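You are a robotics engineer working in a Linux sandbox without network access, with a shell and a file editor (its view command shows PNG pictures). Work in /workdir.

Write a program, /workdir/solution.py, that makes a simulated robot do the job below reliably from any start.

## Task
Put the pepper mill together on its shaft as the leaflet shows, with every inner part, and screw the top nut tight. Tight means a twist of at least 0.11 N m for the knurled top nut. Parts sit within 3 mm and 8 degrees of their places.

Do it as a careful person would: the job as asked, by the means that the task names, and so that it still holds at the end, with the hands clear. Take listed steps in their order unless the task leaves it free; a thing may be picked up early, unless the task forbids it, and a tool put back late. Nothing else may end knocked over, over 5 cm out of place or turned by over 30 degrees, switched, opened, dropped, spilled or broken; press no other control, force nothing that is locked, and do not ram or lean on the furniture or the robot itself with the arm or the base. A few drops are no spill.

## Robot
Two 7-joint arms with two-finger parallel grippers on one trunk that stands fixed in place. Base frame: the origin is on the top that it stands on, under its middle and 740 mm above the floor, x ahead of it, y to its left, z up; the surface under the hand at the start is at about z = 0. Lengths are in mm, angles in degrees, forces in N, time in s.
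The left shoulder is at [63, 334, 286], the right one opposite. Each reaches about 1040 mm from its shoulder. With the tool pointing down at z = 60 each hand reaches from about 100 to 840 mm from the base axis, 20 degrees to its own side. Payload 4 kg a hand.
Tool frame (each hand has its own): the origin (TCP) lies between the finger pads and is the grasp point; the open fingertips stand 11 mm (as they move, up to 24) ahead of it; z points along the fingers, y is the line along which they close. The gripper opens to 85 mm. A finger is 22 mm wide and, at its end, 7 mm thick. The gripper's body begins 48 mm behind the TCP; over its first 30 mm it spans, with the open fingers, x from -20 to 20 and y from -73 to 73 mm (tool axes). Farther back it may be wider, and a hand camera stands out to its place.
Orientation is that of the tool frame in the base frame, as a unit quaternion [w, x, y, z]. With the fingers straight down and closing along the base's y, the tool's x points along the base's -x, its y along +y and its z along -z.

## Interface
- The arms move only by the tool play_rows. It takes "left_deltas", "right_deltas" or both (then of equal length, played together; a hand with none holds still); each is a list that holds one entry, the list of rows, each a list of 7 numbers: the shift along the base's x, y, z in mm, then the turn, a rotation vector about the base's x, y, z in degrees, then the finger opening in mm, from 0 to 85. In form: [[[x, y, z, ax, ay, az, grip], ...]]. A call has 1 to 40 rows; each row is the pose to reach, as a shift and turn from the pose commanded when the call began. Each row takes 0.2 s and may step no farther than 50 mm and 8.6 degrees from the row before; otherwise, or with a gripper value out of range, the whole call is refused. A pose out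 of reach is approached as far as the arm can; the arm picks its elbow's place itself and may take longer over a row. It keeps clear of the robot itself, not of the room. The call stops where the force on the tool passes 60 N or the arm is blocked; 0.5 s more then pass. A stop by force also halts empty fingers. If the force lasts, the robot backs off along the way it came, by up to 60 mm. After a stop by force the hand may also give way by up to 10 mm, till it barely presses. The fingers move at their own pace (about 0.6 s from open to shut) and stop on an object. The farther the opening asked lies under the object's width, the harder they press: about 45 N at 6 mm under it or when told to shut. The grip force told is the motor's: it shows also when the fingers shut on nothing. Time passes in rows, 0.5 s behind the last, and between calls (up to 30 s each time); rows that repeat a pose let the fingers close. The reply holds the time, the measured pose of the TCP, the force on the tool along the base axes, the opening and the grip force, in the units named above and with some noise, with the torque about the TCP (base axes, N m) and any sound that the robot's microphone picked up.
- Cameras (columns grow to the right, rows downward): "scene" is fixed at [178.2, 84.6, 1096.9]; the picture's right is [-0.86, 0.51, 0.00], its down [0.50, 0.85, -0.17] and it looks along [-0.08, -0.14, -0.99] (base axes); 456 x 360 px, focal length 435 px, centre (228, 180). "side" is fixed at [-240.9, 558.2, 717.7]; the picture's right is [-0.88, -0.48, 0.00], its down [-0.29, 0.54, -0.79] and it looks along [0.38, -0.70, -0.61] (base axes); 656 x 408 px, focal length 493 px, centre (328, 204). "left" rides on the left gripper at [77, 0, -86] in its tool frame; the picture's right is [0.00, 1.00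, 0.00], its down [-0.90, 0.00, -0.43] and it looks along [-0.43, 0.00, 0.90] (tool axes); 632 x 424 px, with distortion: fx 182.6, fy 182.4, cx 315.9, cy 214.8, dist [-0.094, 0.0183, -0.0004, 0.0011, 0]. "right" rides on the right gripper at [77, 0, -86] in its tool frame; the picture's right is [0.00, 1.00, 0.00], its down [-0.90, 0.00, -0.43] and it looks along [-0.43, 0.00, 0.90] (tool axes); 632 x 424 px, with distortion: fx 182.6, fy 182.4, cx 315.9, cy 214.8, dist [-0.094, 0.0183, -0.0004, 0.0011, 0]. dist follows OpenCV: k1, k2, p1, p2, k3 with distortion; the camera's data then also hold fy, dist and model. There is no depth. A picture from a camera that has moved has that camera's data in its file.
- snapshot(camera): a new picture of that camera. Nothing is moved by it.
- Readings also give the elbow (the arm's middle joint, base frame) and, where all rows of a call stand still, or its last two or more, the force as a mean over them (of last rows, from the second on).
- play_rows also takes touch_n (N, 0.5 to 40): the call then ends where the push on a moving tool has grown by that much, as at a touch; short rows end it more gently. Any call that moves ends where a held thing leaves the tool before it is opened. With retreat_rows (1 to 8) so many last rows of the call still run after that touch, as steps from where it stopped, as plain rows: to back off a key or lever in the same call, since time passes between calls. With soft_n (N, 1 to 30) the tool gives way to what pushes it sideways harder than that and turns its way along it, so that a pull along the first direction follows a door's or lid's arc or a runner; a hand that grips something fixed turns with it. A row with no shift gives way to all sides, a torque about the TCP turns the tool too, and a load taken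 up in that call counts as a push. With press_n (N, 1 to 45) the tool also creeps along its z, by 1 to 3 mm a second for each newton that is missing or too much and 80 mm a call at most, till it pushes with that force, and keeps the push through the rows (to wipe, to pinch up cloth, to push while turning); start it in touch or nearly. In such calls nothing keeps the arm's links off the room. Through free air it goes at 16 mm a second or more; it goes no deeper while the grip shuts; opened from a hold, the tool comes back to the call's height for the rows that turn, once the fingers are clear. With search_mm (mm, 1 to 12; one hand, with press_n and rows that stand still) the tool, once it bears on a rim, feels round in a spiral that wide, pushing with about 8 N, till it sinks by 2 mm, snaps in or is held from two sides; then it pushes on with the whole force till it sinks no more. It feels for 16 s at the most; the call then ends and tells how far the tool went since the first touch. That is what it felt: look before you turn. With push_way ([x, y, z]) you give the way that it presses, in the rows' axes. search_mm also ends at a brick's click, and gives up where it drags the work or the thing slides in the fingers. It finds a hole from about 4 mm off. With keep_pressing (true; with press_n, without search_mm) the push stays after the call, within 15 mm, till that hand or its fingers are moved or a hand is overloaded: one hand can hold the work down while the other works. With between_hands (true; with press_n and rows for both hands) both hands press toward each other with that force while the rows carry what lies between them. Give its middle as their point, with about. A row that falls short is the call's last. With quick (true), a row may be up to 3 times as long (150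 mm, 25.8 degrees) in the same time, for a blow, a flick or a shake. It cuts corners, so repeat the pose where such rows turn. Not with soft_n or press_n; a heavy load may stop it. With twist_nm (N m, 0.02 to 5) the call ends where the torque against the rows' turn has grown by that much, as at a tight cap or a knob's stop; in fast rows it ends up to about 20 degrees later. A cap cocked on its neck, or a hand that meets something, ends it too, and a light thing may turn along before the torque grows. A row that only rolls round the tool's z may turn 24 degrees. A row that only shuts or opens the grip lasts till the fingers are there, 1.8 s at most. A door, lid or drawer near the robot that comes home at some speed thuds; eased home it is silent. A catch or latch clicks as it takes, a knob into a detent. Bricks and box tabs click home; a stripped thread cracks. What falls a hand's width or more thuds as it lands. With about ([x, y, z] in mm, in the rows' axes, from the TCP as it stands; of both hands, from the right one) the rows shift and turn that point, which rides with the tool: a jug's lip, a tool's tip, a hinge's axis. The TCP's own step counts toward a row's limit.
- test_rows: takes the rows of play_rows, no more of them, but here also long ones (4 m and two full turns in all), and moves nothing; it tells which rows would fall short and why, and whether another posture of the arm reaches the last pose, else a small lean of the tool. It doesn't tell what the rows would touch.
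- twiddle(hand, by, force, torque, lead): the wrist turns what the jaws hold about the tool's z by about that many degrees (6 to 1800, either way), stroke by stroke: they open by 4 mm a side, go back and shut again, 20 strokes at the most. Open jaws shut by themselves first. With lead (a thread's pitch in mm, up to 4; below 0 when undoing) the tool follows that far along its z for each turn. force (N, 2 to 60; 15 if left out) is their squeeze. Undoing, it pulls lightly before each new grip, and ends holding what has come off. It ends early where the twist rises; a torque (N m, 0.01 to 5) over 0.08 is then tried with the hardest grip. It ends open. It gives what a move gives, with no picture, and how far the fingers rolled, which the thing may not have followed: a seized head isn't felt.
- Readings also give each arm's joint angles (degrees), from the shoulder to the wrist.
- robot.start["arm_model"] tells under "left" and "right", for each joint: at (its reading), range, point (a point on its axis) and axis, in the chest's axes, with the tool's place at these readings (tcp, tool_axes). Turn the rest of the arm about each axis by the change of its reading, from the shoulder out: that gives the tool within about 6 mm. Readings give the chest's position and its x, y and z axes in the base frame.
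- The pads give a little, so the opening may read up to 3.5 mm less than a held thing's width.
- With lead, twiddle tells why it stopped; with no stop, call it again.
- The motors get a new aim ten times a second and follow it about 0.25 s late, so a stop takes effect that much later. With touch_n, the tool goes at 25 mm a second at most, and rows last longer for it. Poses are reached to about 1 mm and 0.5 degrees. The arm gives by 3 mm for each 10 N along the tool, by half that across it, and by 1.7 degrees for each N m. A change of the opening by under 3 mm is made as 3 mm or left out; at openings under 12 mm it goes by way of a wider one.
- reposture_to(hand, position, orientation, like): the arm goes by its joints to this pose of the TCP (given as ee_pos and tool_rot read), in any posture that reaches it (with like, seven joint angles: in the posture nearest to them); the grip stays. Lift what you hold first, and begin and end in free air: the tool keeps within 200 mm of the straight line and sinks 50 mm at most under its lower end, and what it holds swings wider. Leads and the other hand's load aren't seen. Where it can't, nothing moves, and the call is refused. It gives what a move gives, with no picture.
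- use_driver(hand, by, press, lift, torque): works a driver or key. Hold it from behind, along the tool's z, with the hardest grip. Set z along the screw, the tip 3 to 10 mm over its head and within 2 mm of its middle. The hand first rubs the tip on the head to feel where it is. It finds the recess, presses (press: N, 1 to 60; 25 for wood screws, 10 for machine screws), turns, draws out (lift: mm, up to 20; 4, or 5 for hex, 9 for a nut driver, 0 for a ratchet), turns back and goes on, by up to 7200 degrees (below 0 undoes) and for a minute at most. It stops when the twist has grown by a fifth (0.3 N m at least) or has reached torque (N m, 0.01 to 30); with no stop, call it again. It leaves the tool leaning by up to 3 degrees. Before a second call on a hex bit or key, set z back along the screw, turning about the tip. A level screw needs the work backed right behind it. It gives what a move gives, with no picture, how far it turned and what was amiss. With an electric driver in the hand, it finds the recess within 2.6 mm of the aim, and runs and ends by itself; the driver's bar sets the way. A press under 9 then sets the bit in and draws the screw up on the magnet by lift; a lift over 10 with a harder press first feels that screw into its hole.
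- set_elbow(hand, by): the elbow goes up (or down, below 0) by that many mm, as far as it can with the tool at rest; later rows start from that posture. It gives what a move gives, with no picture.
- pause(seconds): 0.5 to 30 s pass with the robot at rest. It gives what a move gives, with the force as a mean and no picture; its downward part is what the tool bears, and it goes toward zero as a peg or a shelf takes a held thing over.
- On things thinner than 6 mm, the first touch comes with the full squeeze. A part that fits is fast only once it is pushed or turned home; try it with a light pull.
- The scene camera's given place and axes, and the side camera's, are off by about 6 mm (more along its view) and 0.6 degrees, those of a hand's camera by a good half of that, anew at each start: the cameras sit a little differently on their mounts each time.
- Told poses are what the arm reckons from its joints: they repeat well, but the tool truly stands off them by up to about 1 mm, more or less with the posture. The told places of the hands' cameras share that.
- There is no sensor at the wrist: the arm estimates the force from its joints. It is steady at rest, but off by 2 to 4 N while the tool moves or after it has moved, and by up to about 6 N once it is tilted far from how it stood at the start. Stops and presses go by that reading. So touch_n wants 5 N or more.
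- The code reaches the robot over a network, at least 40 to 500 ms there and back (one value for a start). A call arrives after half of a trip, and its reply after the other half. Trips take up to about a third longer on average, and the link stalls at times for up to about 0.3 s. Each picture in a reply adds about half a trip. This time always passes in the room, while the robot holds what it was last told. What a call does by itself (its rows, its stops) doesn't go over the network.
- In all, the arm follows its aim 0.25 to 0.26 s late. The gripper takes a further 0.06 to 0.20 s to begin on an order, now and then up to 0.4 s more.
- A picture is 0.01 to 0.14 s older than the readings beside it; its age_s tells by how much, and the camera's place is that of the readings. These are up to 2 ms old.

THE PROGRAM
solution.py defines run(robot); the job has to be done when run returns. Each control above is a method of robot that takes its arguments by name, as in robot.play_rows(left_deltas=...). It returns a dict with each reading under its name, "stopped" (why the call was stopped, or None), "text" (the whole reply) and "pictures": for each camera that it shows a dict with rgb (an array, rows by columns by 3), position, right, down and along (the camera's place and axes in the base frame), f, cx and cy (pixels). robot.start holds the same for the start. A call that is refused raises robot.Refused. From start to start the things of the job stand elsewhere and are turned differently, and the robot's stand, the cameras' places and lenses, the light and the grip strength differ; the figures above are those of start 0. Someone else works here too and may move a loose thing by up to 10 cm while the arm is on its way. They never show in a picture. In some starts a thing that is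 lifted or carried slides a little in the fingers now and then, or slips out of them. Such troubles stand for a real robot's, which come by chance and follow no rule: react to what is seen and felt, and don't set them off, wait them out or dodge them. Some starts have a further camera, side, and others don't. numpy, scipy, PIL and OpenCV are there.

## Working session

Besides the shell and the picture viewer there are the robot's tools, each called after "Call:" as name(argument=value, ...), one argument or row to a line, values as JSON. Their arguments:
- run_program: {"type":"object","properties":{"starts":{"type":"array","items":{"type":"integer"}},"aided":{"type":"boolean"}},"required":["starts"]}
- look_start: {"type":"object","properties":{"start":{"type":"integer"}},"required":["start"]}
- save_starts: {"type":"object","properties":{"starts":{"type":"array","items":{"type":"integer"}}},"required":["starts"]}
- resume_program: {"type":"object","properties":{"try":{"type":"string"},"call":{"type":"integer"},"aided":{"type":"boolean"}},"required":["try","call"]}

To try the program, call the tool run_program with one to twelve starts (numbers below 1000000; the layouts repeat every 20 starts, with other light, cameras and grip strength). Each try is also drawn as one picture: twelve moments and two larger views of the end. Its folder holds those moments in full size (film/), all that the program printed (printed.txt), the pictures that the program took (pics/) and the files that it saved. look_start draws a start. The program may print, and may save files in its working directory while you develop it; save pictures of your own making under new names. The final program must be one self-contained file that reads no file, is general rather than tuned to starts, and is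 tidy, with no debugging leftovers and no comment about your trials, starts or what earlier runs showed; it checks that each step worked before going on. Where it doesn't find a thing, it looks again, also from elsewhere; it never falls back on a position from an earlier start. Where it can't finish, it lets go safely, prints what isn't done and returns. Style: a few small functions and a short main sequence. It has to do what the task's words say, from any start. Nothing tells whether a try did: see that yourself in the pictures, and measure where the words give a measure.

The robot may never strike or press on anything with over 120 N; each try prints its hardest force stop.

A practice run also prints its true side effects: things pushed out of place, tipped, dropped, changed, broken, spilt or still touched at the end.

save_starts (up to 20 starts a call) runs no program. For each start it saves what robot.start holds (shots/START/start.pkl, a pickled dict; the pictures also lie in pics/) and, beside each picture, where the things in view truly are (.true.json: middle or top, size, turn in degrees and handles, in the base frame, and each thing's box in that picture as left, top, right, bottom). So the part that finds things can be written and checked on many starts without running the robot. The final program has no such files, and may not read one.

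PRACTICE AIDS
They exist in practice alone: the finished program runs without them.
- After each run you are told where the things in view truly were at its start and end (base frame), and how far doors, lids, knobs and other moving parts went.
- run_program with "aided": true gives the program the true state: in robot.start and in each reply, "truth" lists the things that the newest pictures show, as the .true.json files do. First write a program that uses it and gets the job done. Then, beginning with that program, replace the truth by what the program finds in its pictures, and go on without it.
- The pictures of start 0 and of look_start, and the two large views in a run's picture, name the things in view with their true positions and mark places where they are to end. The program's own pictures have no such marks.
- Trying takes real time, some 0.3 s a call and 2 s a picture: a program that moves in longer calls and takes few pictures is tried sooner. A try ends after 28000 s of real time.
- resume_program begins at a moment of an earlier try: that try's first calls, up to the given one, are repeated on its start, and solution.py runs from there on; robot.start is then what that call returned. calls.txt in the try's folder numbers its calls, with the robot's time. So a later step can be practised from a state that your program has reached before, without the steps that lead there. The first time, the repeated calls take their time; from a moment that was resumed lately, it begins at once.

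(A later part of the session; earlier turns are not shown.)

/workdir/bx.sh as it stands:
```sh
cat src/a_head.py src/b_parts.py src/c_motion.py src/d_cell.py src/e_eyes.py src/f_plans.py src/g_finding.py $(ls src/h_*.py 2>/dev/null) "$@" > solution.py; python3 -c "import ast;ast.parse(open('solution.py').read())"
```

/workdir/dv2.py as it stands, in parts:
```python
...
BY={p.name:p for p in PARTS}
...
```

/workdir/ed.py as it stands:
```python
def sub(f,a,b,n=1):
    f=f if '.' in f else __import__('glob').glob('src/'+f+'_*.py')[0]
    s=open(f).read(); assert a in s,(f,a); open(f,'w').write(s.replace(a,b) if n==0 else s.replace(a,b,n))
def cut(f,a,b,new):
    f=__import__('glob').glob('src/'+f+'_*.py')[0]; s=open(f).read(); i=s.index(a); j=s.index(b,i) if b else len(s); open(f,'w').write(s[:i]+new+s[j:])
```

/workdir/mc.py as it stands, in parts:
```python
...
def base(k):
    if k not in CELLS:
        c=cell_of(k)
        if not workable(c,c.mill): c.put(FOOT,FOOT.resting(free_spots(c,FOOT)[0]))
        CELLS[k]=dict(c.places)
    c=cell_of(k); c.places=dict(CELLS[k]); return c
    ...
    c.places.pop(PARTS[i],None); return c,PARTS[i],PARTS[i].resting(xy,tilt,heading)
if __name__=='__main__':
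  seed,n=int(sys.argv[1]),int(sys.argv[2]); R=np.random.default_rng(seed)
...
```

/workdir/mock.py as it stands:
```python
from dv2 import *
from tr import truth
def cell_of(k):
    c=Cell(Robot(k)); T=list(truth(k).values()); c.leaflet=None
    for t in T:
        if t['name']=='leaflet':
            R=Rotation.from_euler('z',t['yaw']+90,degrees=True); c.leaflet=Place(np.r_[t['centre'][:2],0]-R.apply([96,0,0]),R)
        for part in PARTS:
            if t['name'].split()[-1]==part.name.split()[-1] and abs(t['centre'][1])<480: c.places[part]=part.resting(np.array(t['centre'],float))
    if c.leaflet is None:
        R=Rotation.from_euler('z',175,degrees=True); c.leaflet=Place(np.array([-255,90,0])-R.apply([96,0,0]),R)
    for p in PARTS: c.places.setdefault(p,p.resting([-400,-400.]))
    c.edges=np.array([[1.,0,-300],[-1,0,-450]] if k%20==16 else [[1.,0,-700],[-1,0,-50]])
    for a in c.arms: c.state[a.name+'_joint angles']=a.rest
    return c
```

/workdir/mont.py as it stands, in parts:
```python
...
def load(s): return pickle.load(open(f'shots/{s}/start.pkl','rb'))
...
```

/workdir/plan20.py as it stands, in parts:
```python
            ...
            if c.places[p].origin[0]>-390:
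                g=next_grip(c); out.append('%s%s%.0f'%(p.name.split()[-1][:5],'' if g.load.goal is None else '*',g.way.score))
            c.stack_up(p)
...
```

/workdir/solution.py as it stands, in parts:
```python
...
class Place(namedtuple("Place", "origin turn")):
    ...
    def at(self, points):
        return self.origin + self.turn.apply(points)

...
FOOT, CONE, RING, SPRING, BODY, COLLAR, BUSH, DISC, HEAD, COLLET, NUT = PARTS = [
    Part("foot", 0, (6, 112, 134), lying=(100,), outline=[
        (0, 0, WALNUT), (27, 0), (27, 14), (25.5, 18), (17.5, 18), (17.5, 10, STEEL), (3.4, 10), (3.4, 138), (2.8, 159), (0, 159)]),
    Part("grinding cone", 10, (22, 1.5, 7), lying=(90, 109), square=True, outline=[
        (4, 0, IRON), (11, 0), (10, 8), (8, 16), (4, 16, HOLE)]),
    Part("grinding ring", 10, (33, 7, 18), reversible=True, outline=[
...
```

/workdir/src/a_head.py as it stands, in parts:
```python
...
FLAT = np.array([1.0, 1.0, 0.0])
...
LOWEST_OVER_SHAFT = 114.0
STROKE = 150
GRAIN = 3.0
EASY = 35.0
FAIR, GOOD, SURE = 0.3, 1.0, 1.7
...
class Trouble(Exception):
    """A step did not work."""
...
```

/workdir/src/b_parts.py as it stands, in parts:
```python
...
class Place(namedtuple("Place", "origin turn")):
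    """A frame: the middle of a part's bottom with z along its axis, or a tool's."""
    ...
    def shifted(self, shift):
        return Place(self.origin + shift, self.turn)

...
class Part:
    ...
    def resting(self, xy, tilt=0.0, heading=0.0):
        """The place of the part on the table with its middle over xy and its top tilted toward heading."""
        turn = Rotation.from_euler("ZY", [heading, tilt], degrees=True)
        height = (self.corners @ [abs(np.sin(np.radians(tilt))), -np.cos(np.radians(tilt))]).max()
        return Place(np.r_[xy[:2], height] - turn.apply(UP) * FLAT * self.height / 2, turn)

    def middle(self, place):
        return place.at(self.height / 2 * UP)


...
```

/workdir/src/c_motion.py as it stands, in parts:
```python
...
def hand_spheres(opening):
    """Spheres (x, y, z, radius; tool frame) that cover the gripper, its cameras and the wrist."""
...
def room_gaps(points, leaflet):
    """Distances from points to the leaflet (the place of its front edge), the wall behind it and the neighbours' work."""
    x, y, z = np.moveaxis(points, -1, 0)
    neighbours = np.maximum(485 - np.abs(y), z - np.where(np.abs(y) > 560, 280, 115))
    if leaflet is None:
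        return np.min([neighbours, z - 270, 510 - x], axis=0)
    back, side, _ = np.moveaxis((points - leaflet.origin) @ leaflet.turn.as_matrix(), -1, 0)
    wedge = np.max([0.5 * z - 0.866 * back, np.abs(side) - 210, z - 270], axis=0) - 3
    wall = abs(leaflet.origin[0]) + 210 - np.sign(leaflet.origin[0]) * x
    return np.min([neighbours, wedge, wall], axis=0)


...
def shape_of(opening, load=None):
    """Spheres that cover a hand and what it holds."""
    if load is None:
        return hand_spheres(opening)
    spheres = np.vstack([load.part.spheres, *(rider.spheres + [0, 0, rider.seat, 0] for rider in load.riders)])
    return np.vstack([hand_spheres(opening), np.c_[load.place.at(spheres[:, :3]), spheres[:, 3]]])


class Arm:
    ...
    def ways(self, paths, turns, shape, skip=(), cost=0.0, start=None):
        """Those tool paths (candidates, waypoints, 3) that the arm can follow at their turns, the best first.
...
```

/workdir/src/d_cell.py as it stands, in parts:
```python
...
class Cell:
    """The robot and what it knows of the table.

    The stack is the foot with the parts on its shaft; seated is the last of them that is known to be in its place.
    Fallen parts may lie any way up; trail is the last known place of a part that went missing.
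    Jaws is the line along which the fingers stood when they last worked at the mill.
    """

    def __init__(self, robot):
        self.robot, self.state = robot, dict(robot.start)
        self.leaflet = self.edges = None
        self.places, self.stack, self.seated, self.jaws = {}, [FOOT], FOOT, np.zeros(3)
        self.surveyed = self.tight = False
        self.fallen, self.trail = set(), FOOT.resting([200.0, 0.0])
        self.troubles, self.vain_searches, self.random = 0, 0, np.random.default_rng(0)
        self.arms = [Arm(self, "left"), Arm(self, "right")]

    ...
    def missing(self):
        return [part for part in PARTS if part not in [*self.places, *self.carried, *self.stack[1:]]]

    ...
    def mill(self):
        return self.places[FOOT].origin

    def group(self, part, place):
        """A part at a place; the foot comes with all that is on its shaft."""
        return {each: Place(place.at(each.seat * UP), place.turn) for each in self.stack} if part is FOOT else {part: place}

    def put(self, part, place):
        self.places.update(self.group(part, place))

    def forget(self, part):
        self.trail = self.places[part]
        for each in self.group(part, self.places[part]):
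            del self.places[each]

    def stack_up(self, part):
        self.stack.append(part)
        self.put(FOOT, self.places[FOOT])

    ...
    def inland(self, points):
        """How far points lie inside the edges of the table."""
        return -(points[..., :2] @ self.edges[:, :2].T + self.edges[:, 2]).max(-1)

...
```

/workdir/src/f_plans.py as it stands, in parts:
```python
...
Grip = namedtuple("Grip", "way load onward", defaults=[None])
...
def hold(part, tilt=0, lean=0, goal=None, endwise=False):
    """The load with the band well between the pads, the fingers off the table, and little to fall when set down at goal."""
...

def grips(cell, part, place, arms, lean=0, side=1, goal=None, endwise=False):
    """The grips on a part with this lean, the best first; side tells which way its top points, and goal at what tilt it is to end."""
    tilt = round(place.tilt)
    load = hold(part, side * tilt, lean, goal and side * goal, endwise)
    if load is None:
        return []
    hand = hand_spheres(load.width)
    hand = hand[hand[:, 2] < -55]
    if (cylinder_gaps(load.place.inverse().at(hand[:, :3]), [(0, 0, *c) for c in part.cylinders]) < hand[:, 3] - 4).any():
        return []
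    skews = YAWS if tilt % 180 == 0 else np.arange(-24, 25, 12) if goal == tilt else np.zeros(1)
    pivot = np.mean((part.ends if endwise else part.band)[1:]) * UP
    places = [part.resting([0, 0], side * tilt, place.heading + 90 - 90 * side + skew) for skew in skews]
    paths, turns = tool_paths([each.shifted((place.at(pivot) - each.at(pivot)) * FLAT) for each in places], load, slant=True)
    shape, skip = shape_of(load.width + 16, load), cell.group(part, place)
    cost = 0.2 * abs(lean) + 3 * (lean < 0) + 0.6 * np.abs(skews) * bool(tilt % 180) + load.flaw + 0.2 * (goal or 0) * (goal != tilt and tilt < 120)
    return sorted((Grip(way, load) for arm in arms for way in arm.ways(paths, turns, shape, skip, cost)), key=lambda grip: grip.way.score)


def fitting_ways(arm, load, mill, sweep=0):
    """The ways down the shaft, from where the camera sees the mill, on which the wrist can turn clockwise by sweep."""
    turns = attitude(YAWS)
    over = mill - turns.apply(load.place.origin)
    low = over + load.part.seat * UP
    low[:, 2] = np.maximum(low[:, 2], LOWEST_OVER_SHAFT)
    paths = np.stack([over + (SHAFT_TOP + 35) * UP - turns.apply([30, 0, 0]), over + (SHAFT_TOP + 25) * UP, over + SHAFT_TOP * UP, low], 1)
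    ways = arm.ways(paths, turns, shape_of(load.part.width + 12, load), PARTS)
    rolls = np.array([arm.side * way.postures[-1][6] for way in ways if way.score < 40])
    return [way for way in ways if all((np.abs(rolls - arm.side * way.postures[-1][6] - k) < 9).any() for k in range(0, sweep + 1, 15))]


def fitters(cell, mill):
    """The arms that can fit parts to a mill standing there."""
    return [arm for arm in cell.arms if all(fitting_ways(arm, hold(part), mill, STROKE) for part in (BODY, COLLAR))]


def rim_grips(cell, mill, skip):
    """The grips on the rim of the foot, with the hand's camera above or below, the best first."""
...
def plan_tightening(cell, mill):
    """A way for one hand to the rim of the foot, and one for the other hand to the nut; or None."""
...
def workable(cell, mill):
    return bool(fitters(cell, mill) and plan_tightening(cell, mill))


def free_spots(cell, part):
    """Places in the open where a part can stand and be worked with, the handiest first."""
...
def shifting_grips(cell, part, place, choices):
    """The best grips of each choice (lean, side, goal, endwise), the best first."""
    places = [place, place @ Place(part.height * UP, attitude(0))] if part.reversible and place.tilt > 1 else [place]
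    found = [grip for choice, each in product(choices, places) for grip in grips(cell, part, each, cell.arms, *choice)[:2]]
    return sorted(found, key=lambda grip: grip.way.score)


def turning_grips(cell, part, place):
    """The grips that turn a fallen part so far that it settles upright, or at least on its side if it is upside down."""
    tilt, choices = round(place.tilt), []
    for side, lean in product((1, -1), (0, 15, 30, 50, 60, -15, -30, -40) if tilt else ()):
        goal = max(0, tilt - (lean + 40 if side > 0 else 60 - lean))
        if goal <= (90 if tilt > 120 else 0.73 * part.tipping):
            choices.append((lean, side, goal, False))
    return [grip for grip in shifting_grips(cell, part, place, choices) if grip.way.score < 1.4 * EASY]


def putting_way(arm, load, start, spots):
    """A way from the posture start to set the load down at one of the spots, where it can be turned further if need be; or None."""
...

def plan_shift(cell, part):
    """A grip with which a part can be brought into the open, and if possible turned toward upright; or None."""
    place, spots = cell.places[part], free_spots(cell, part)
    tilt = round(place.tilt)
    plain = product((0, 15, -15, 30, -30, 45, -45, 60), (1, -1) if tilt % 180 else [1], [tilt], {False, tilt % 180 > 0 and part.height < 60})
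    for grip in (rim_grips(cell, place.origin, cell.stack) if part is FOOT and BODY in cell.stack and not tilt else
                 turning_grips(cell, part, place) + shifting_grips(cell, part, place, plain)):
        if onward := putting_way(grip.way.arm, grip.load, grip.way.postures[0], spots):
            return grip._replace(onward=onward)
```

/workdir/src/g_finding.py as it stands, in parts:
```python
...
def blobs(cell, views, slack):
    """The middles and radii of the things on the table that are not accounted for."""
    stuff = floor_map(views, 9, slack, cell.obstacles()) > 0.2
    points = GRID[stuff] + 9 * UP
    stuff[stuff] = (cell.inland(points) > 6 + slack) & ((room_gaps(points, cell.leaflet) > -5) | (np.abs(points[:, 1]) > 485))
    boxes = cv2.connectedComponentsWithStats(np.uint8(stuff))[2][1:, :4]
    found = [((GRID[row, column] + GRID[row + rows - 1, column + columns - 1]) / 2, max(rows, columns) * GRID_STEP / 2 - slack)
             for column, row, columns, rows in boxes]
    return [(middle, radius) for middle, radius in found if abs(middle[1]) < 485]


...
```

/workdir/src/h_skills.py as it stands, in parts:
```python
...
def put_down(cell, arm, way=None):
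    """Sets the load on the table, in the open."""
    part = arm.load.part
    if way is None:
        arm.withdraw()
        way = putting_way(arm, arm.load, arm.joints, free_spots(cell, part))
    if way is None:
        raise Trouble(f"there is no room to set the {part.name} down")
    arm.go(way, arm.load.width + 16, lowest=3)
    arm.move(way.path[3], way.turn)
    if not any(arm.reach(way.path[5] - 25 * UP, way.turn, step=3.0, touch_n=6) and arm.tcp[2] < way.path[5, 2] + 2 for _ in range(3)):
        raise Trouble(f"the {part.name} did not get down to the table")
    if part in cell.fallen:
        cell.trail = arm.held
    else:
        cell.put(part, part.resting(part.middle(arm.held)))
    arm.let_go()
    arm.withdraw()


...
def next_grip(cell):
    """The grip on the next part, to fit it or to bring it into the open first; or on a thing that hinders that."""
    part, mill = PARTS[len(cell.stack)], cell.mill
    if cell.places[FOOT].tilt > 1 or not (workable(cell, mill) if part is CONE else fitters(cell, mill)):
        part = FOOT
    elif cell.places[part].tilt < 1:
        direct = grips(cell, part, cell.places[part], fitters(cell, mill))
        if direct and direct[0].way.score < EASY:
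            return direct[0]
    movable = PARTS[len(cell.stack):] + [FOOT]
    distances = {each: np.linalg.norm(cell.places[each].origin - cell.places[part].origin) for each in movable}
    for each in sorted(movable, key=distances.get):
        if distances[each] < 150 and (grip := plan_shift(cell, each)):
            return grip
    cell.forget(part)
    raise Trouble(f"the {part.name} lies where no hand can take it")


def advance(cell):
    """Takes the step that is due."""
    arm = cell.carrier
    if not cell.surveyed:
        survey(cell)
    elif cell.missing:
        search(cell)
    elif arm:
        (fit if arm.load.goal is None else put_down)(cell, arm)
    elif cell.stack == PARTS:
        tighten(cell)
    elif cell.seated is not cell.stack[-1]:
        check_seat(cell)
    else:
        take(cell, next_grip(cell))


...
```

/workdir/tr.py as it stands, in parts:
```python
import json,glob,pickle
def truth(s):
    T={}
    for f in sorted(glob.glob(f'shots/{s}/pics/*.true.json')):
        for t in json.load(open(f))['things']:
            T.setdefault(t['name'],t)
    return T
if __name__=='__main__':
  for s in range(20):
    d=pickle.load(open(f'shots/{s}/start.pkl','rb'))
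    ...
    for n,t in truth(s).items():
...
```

View /workdir/a.png

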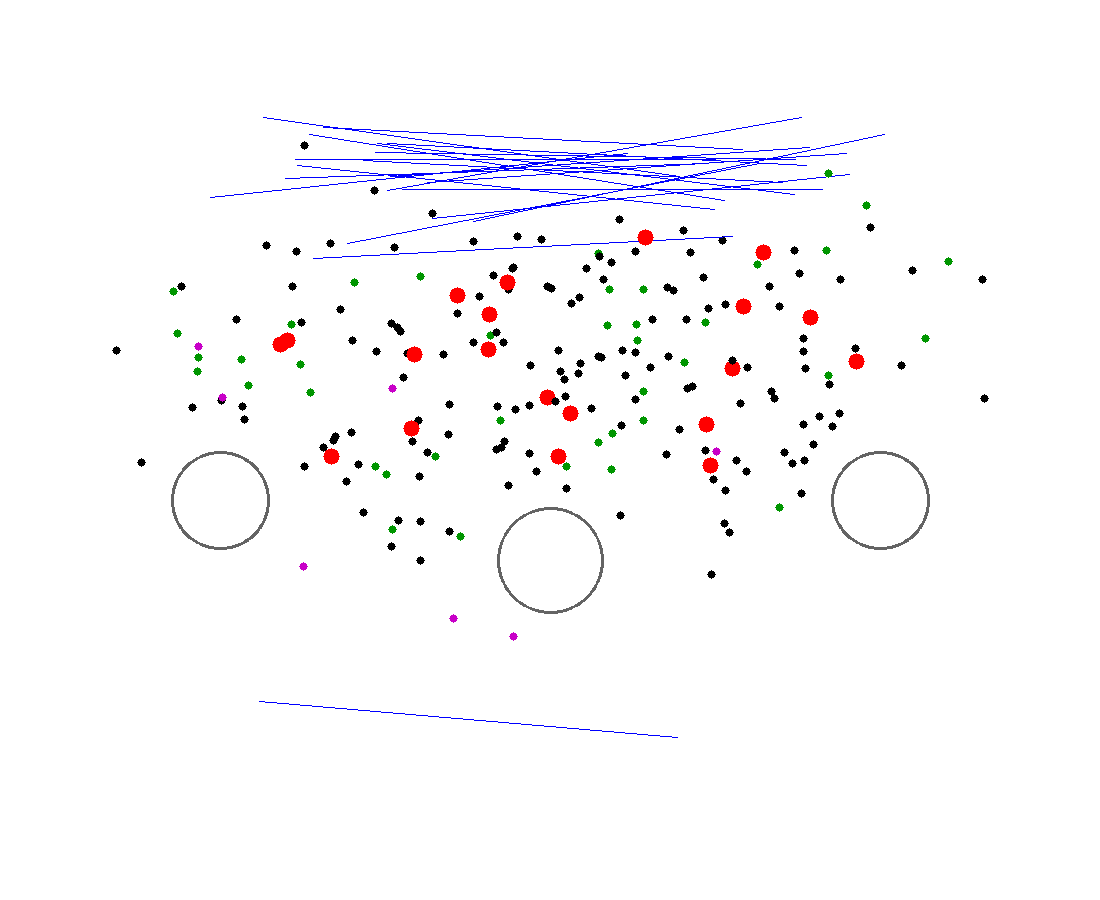

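```bash
cd /workdir && cat > ml.py <<'E'
# planning of the whole job on synthetic layouts: python3 ml.py first count
from mock import *
POOL=np.array([q.origin for k in range(20) for q in cell_of(k).places.values() if q.origin[0]>-390])
def layout(seed):
    R=np.random.default_rng(seed); k=int(R.integers(20)); c=cell_of(k); c.places={}
    for p in PARTS:
        while True:
            o=POOL[R.integers(len(POOL))]+R.normal(size=3)*FLAT*25
            if k==16: o=o-[R.uniform(0,200),0,0]
            if p is FOOT and abs(o[1])>340 or abs(o[1])>440: continue
            if np.linalg.norm(o)-p.radius>66 and all(np.linalg.norm(o[:2]-a.chain.base[:2])-p.radius>68 for a in c.arms) and room_gaps(o,c.leaflet)-p.radius>22 and c.inland(o)>p.radius+20 \
               and all(np.linalg.norm(o-w.origin)-p.radius-q.radius>22 for q,w in c.places.items()): break
        c.places[p]=p.resting(o)
    return c,k
def job(c):
    out=[]
    for step in range(30):
        if c.stack==PARTS: return out+['ok' if plan_tightening(c,c.mill) else 'FAIL tighten']
        p=PARTS[len(c.stack)]; at=c.places[p].origin[:2].round()
        try: g=next_grip(c)
        except Trouble as e: return out+['FAIL',str(e),at,c.places.get(FOOT) and c.mill[:2].round()]
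        q=g.load.part
        if g.onward:
            out.append('%s%s%.0f'%(q.name.split()[-1][:5],'*' if q is p else '!',g.way.score)); c.put(q,q.resting(q.middle(Place(g.onward.path[-1],g.onward.turn)@g.load.place)))
        else: c.stack_up(q)
    return out+['FAIL loop']
if __name__=='__main__':
    for s in range(int(sys.argv[1]),int(sys.argv[1])+int(sys.argv[2])):
        c,k=layout(s); t=time.time(); print(s,k,*job(c),'%.0fs'%(time.time()-t),flush=True)
E
export OMP_NUM_THREADS=1 OPENBLAS_NUM_THREADS=1; (timeout 560 python3 ml.py 0 60 > p0.txt 2>&1 &) ; timeout 560 python3 ml.py 100 60 > p1.txt 2>&1; cat p0.txt p1.txt | wc -l; grep -h -E "FAIL|[*!][0-9]{3}|Error" p0.txt p1.txt
```

```text
75
8 14 disc!17 disc!17 disc!17 disc!17 disc!17 disc!17 disc!17 disc!17 disc!17 disc!17 disc!17 disc!17 disc!17 disc!17 disc!17 disc!17 disc!17 disc!17 disc!17 disc!17 disc!17 disc!17 disc!17 disc!17 disc!17 disc!17 disc!17 FAIL loop 108s
24 7 FAIL the grinding cone lies where no hand can take it [ 92. 424.] [ 48. 101.] 2s
125 9 foot!20 FAIL the head lies where no hand can take it [ 76. 426.] [215.  60.] 16s
126 6 bush!17 colle!18 FAIL the body lies where no hand can take it [ 102. -244.] [110.  79.] 14s
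130 14 nut*114 ok 7s
```

```bash
cd /workdir && cat > t.py <<'E'
from ml import *
def show(c,part):
    pl=c.places[part]; print(part.name,pl.origin,'near',sorted((round(np.linalg.norm(w.origin-pl.origin)),q.name.split()[-1],w.origin[:2].round().tolist()) for q,w in c.places.items() if q is not part and q not in c.stack[1:])[:3],'leaflet',c.leaflet.origin)
    for lean in (0,15,-15,30,-30,45,-45,60,70,80):
        ld=hold(part,0,lean,0); g=grips(c,part,pl,c.arms,lean,1,0)
        keep=c.places; c.places={part:pl}; g2=grips(c,part,pl,c.arms,lean,1,0); c.places=keep
        print('  lean',lean,'flaw',ld and round(ld.flaw,1),len(g),g and (g[0].way.arm.name,round(g[0].way.score)),'alone',len(g2),g2 and round(g2[0].way.score))
for s,p in ((8,None),(24,CONE),(125,HEAD),(126,BODY)):
    c,k=layout(s)
    if p is None:
        while True:
            g=next_grip(c)
            if g.onward: break
            c.stack_up(g.load.part)
        p=PARTS[len(c.stack)]; print('mill',c.mill,workable(c,c.mill))
    show(c,p)
E
python3 t.py
```

```text
mill [ 253.58 -283.03    0.  ] True
body [96.46  1.06  0.  ] near [(112, 'disc', [123.0, 109.0]), (176, 'head', [7.0, 152.0]), (178, 'nut', [213.0, -134.0])] leaflet [412.93  78.36   0.  ]
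  lean 0 flaw 2.4 0 [] alone 0 []
  lean 15 flaw 2.4 0 [] alone 0 []
  lean -15 flaw 2.4 0 [] alone 0 []
  lean 30 flaw 2.6 0 [] alone 0 []
  lean -30 flaw 2.6 0 [] alone 0 []
  lean 45 flaw 2.5 0 [] alone 0 []
  lean -45 flaw 2.5 0 [] alone 0 []
  lean 60 flaw 2.2 0 [] alone 0 []
  lean 70 flaw 2.6 0 [] alone 0 []
  lean 80 flaw 1.9 0 [] alone 0 []
grinding cone [ 92.31 423.92   0.  ] near [(162, 'bush', [196.0, 300.0]), (197, 'collet', [57.0, 230.0]), (217, 'disc', [270.0, 300.0])] leaflet [392.23 -86.7    0.  ]
  lean 0 flaw 4.4 0 [] alone 0 []
  lean 15 flaw 5.2 0 [] alone 0 []
  lean -15 flaw 5.2 0 [] alone 0 []
  lean 30 flaw 6.0 0 [] alone 0 []
  lean -30 flaw 6.0 0 [] alone 0 []
  lean 45 flaw 6.1 0 [] alone 0 []
  lean -45 flaw 6.1 0 [] alone 0 []
  lean 60 flaw 6.5 0 [] alone 0 []
  lean 70 flaw 6.6 0 [] alone 0 []
  lean 80 flaw 6.7 0 [] alone 0 []
head [ 75.77 426.2    0.  ] near [(234, 'cone', [80.0, 192.0]), (247, 'ring', [187.0, 206.0]), (328, 'nut', [169.0, 112.0])] leaflet [401.  45.   0.]
  lean 0 flaw 2.2 0 [] alone 0 []
  lean 15 flaw 0.5 0 [] alone 0 []
  lean -15 flaw 0.5 0 [] alone 0 []
  lean 30 flaw 0.4 0 [] alone 0 []
  lean -30 flaw 0.4 0 [] alone 0 []
  lean 45 flaw 0.3 0 [] alone 0 []
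  lean -45 flaw 0.3 0 [] alone 0 []
  lean 60 flaw 0.2 0 [] alone 0 []
  lean 70 flaw 0.2 0 [] alone 0 []
  lean 80 flaw 0.1 0 [] alone 0 []
body [ 102.16 -244.17    0.  ] near [(91, 'bush', [77.0, -157.0]), (144, 'collet', [246.0, -232.0]), (213, 'spring', [111.0, -32.0])] leaflet [372.53  44.03   0.  ]
  lean 0 flaw 2.4 0 [] alone 0 []
  lean 15 flaw 2.4 0 [] alone 0 []
  lean -15 flaw 2.4 0 [] alone 0 []
  lean 30 flaw 2.6 0 [] alone 0 []
  lean -30 flaw 2.6 0 [] alone 0 []
  lean 45 flaw 2.5 0 [] alone 0 []
  lean -45 flaw 2.5 0 [] alone 0 []
  lean 60 flaw 2.2 0 [] alone 0 []
  lean 70 flaw 2.6 0 [] alone 0 []
  lean 80 flaw 1.9 0 [] alone 0 []
```

```bash
cd /workdir && cat > t.py <<'E'
from mock import *
import re
m={}
for k in range(20):
    for t in truth(k).values():
        if abs(t['centre'][1])>480: m[t['name']]=min(m.get(t['name'],(9e9,)),(round(abs(t['centre'][1])-max(t['size'][:2])/2),t['centre'],t['size']))
for n,v in m.items(): print(n,v)
c=cell_of(0); print(c.arms[0].chain.range)
E
python3 t.py; cat > fm.py <<'E'
# feasibility map of upright grips near the left base
from mock import *
import mock,dv2
G=dv2.__dict__
c=cell_of(0); part=BY[sys.argv[1]]; mode=sys.argv[2]
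if 'y' in mode: G['YAWS']=np.arange(0,360,5.)
if 'l' in mode: G['shape_of']=lambda o,l=None:hand_spheres(o)
if 'n' in mode:
    rg=G['room_gaps']; G['room_gaps']=lambda p,l:rg(p*[1,485/510,1],l)
leans=(60,45,30,-30,-45,15,-15,0)+((70,80,52,38,-55) if 'm' in mode else ())
print(part.name,mode)
for x in range(180,-21,-20):
    row=''
    for y in range(460,199,-20):
        o=np.array([x,y,0.]); c.places={part:part.resting(o)}
        if np.hypot(x-60,y-330)<48+part.radius: row+='#'; continue
        row+=next(('.' for lean in leans if grips(c,part,c.places[part],c.arms,lean,1,0)),'X')
    print('%4d'%x,row,flush=True)
E
export OMP_NUM_THREADS=1 OPENBLAS_NUM_THREADS=1; (python3 fm.py "grinding cone" - > p0.txt; python3 fm.py "grinding cone" ln > p2.txt ) & timeout 550 python3 fm.py "grinding cone" ylnm > p1.txt; wait; paste p0.txt p2.txt p1.txt
```

```text
blackwood handle (673, [300.0, -690.0, 40.0], [34.0, 34.0, 80.0])
purpleheart handle (763, [300.0, -780.0, 40.0], [34.0, 34.0, 80.0])
padauk handle (673, [210.0, -690.0, 40.0], [34.0, 34.0, 80.0])
boxwood handle (763, [210.0, -780.0, 40.0], [34.0, 34.0, 80.0])
walnut spindle (547, [260.0, 555.0, 57.0], [16.0, 16.0, 95.0])
drilled spindle block (532, [260.0, 630.0, 10.0], [196.0, 48.0, 20.0])
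[[-175.  175.]
 [-126.  126.]
 [-175.  175.]
 [   2.  145.]
 [-175.  175.]
 [-117.  117.]
 [-175.  175.]]
grinding cone -	grinding cone ln	grinding cone ylnm
 180 ..............	 180 ..............	 180 ..............
 160 ..............	 160 ..............	 160 ..............
 140 ..............	 140 ..............	 140 ..............
 120 ..............	 120 ..............	 120 ..............
 100 XXX.X####.....	 100 ....X####.....	 100 ....X####.....
  80 XXXX######....	  80 X.XX######....	  80 ...X######....
  60 XXXX######....	  60 XXXX######....	  60 XXXX######....
  40 XXXX######....	  40 X.XX######....	  40 X..X######....
  20 XXX.X####X....	  20 X...X####X....	  20 X...X####.....
   0 XXX...........	   0 X.............	   0 X.............
 -20 XXX...........	 -20 X.............	 -20 X.............
```

```bash
cd /workdir && python3 - <<'E'
from ed import *
sub('a','STROKE = 150\n','STROKE = 150\nBORDER = 510.0\n')
sub('c','np.maximum(485 - np.abs(y)','np.maximum(BORDER - np.abs(y)')
sub('g','np.abs(points[:, 1]) > 485','np.abs(points[:, 1]) > BORDER')
sub('g','abs(middle[1]) < 485','abs(middle[1]) < BORDER')
cut('f','''    shape, skip = shape_of(load.width + 16, load), cell.group(part, place)
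''','def fitting_ways','''    cost = 0.2 * abs(lean) + 3 * (lean < 0) + 0.6 * np.abs(skews) * bool(tilt % 180) + load.flaw + 0.2 * (goal or 0) * (goal != tilt and tilt < 120)
    shape = shape_of(load.width + 16, None if cramped else load)
    found = [Grip(way, load) for arm in arms for way in arm.ways(paths, turns, shape, cell.group(part, place), cost)]
    return sorted(found, key=lambda grip: grip.way.score)


''')
sub('f','''def grips(cell, part, place, arms, lean=0, side=1, goal=None, endwise=False):
    """The grips on a part with this lean, the best first; side tells which way its top points, and goal at what tilt it is to end."""''',
'''def grips(cell, part, place, arms, lean=0, side=1, goal=None, endwise=False, cramped=False):
    """The grips on a part with this lean, the best first.

    Side tells which way its top points, and goal at what tilt it is to end. Of a cramped part, which may be in touch
    with something, only the hand has to keep clear.
    """''')
sub('f','(lean, side, goal, endwise), the best first','(lean, side, goal, endwise, cramped), the best first')
sub('f','choices.append((lean, side, goal, False))','choices.append((lean, side, goal))')
cut('f','def plan_shift',None,'''def grips_to_shift(cell, part, place):
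    """Grips that bring a part away, the best kind first."""
    tilt = round(place.tilt)
    if part is FOOT and BODY in cell.stack and not tilt:
        yield from rim_grips(cell, place.origin, cell.stack)
        return
    yield from turning_grips(cell, part, place)
    sides, ends = (1, -1) if tilt % 180 else [1], {False, tilt % 180 > 0 and part.height < 60}
    for cramped in (False, True):
        yield from shifting_grips(cell, part, place, product((0, 15, -15, 30, -30, 45, -45, 60, 70), sides, [tilt], ends, [cramped]))


def plan_shift(cell, part):
    """A grip with which a part can be brought into the open, and if possible turned toward upright; or None."""
    spots = free_spots(cell, part)
    for grip in grips_to_shift(cell, part, cell.places[part]):
        if onward := putting_way(grip.way.arm, grip.load, grip.way.postures[0], spots):
            return grip._replace(onward=onward)
''')
cut('h','''    movable = PARTS[len(cell.stack):] + [FOOT]''','''def advance''','''    movable = [each for each in [FOOT, *PARTS[len(cell.stack):]] if each is part or each not in cell.shifted]
    distances = {each: np.linalg.norm(cell.places[each].origin - cell.places[part].origin) for each in movable}
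    for each in sorted(movable, key=distances.get):
        if distances[each] < 150 and (grip := plan_shift(cell, each)):
            return grip
    cell.shifted.clear()
    cell.forget(part)
    raise Trouble(f"the {part.name} lies where no hand can take it")


''')
sub('h','''        cell.put(part, part.resting(part.middle(arm.held)))
''','''        cell.put(part, part.resting(part.middle(arm.held)))
    cell.shifted.add(part)
''')
sub('d','self.fallen, self.trail = set(), FOOT.resting([200.0, 0.0])','self.fallen, self.shifted, self.trail = set(), set(), FOOT.resting([200.0, 0.0])')
sub('d','Fallen parts may lie any way up; trail is the last known place of a part that went missing.','Fallen parts may lie any way up, and shifted ones were brought into the open; trail is the last known place of a part that went missing.')
sub('ml.py','''c.put(q,q.resting(q.middle''','''c.shifted.add(q); c.put(q,q.resting(q.middle''')
E
cat > t.py <<'E'
from mock import *
c=cell_of(int(sys.argv[1])); print(c.leaflet.origin); c.places={}
for x in range(340,59,-20):
    row=''
    for y in range(340,-21,-20):
        o=np.array([x,y,0.])
        f=len(fitters(c,o)); t=f and plan_tightening(c,o)
        row+=' --' if not f else ' XX' if not t else '%3d'%min(99,max(t[0].score,t[1].score))
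    print('%4d'%x,row,flush=True)
E
export OMP_NUM_THREADS=1 OPENBLAS_NUM_THREADS=1; python3 t.py 15 > p0.txt & (for s in 8 24 125 126; do python3 ml.py $s 1; done); wait; cat p0.txt
```

```text
8 14 body*22 colla*29 bush*17 disc*17 head*17 colle*26 ok 19s
24 7 cone*52 colle*33 ok 9s
125 9 foot!20 FAIL the head lies where no hand can take it [ 76. 426.] [215.  60.] 13s
126 6 body*28 disc*26 ok 10s
[384.53 130.97   0.  ]
 340  28 24 22 20 17 16 16 16 16 16 16 16 16 16 16 16 16 16 35
 320  17 16 16 16 16 16 15 15 15 16 16 16 16 16 16 15 15 15 15
 300  16 16 16 15 15 15 14 15 15 15 15 15 15 15 15 15 15 15 15
 280  15 15 15 14 15 15 15 15 15 15 15 15 15 15 15 15 15 15 15
 260  -- -- 14 14 14 15 15 15 15 15 15 15 15 15 15 15 15 15 15
 240  -- -- 15 15 15 15 15 15 15 15 15 15 15 15 15 15 15 15 16
 220  -- -- -- 16 16 15 15 15 15 15 15 15 15 15 16 17 16 16 16
 200  -- -- -- -- -- 15 15 15 15 15 15 15 16 16 16 15 15 15 16
 180  -- -- -- -- -- -- -- 15 15 15 16 16 16 16 16 16 15 15 16
 160  -- -- -- -- -- -- -- -- 17 17 16 16 16 16 16 16 16 15 15
 140  -- -- -- -- -- -- -- -- 18 17 16 16 16 16 16 16 15 15 15
 120  -- -- -- -- -- -- -- -- -- 17 17 16 16 16 15 15 15 15 15
 100  -- -- -- -- -- -- -- -- -- 17 16 16 15 15 15 -- -- -- --
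  80  -- -- -- -- -- -- -- -- -- -- 17 18 16 16 -- -- -- -- --
  60  -- -- -- -- -- -- -- -- -- -- 16 16 16 XX -- -- -- -- --
```

```bash
cd /workdir && cat > t.py <<'E'
from mock import *
c=cell_of(15); 
for side,lean in product((1,-1),(0,15,30,50,60,-15,-30,-40)):
    tilt=100; goal=max(0,tilt-(lean+40 if side>0 else 60-lean)); ld=hold(FOOT,side*tilt,lean,goal and side*goal)
    print(side,lean,goal,ld and (round(ld.flaw,1),ld.place.origin))
print(FOOT.resting([0,0],100).at([0,0,123]),FOOT.tipping)
for h in range(0,360,45):
    c.places={FOOT:FOOT.resting([230,0],100,h)}
    g=plan_shift(c,FOOT); print(h,g and (g.load.goal,round(g.way.score)))
E
python3 t.py
```

```text
1 0 60 (np.float64(2.8), array([120.13,   0.  ,  -1.63]))
1 15 45 (np.float64(2.9), array([121.53,   0.  ,  30.95]))
1 30 30 (np.float64(5.2), array([112.58,   0.  ,  61.55]))
1 50 10 (np.float64(7.5), array([86.22,  0.  , 94.29]))
1 60 0 (np.float64(6.9), array([ 72.06,   0.  , 109.2 ]))
1 -15 75 (np.float64(2.8), array([110.48,   0.  , -33.  ]))
1 -30 90 (np.float64(6.3), array([ 96.22,   0.  , -59.09]))
1 -40 100 (np.float64(6.8), array([ 82.06,   0.  , -74.  ]))
-1 0 40 (np.float64(2.8), array([-120.13,    0.  ,   -1.63]))
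-1 15 55 (np.float64(2.8), array([-110.48,    0.  ,  -33.  ]))
-1 30 70 (np.float64(6.3), array([-96.22,   0.  , -59.09]))
-1 50 90 (np.float64(6.6), array([-65.5 ,   0.  , -86.54]))
-1 60 100 (np.float64(5.3), array([-48.07,   0.  , -98.86]))
-1 -15 25 (np.float64(2.9), array([-123.53,    0.  ,   30.95]))
-1 -30 10 (np.float64(5.2), array([-112.58,    0.  ,   61.55]))
-1 -40 0 (np.float64(6.8), array([-100.52,    0.  ,   79.23]))
[42.84  0.    9.01] 18.758650347842234
0 (-10, 34)
45 (-10, 31)
90 (-10, 30)
135 (-10, 30)
180 (-100, 16)
225 (-10, 30)
270 (-10, 30)
315 (-10, 31)
```

```bash
cd /workdir && sh bx.sh x_dev.py
```

```text
(no output)
```

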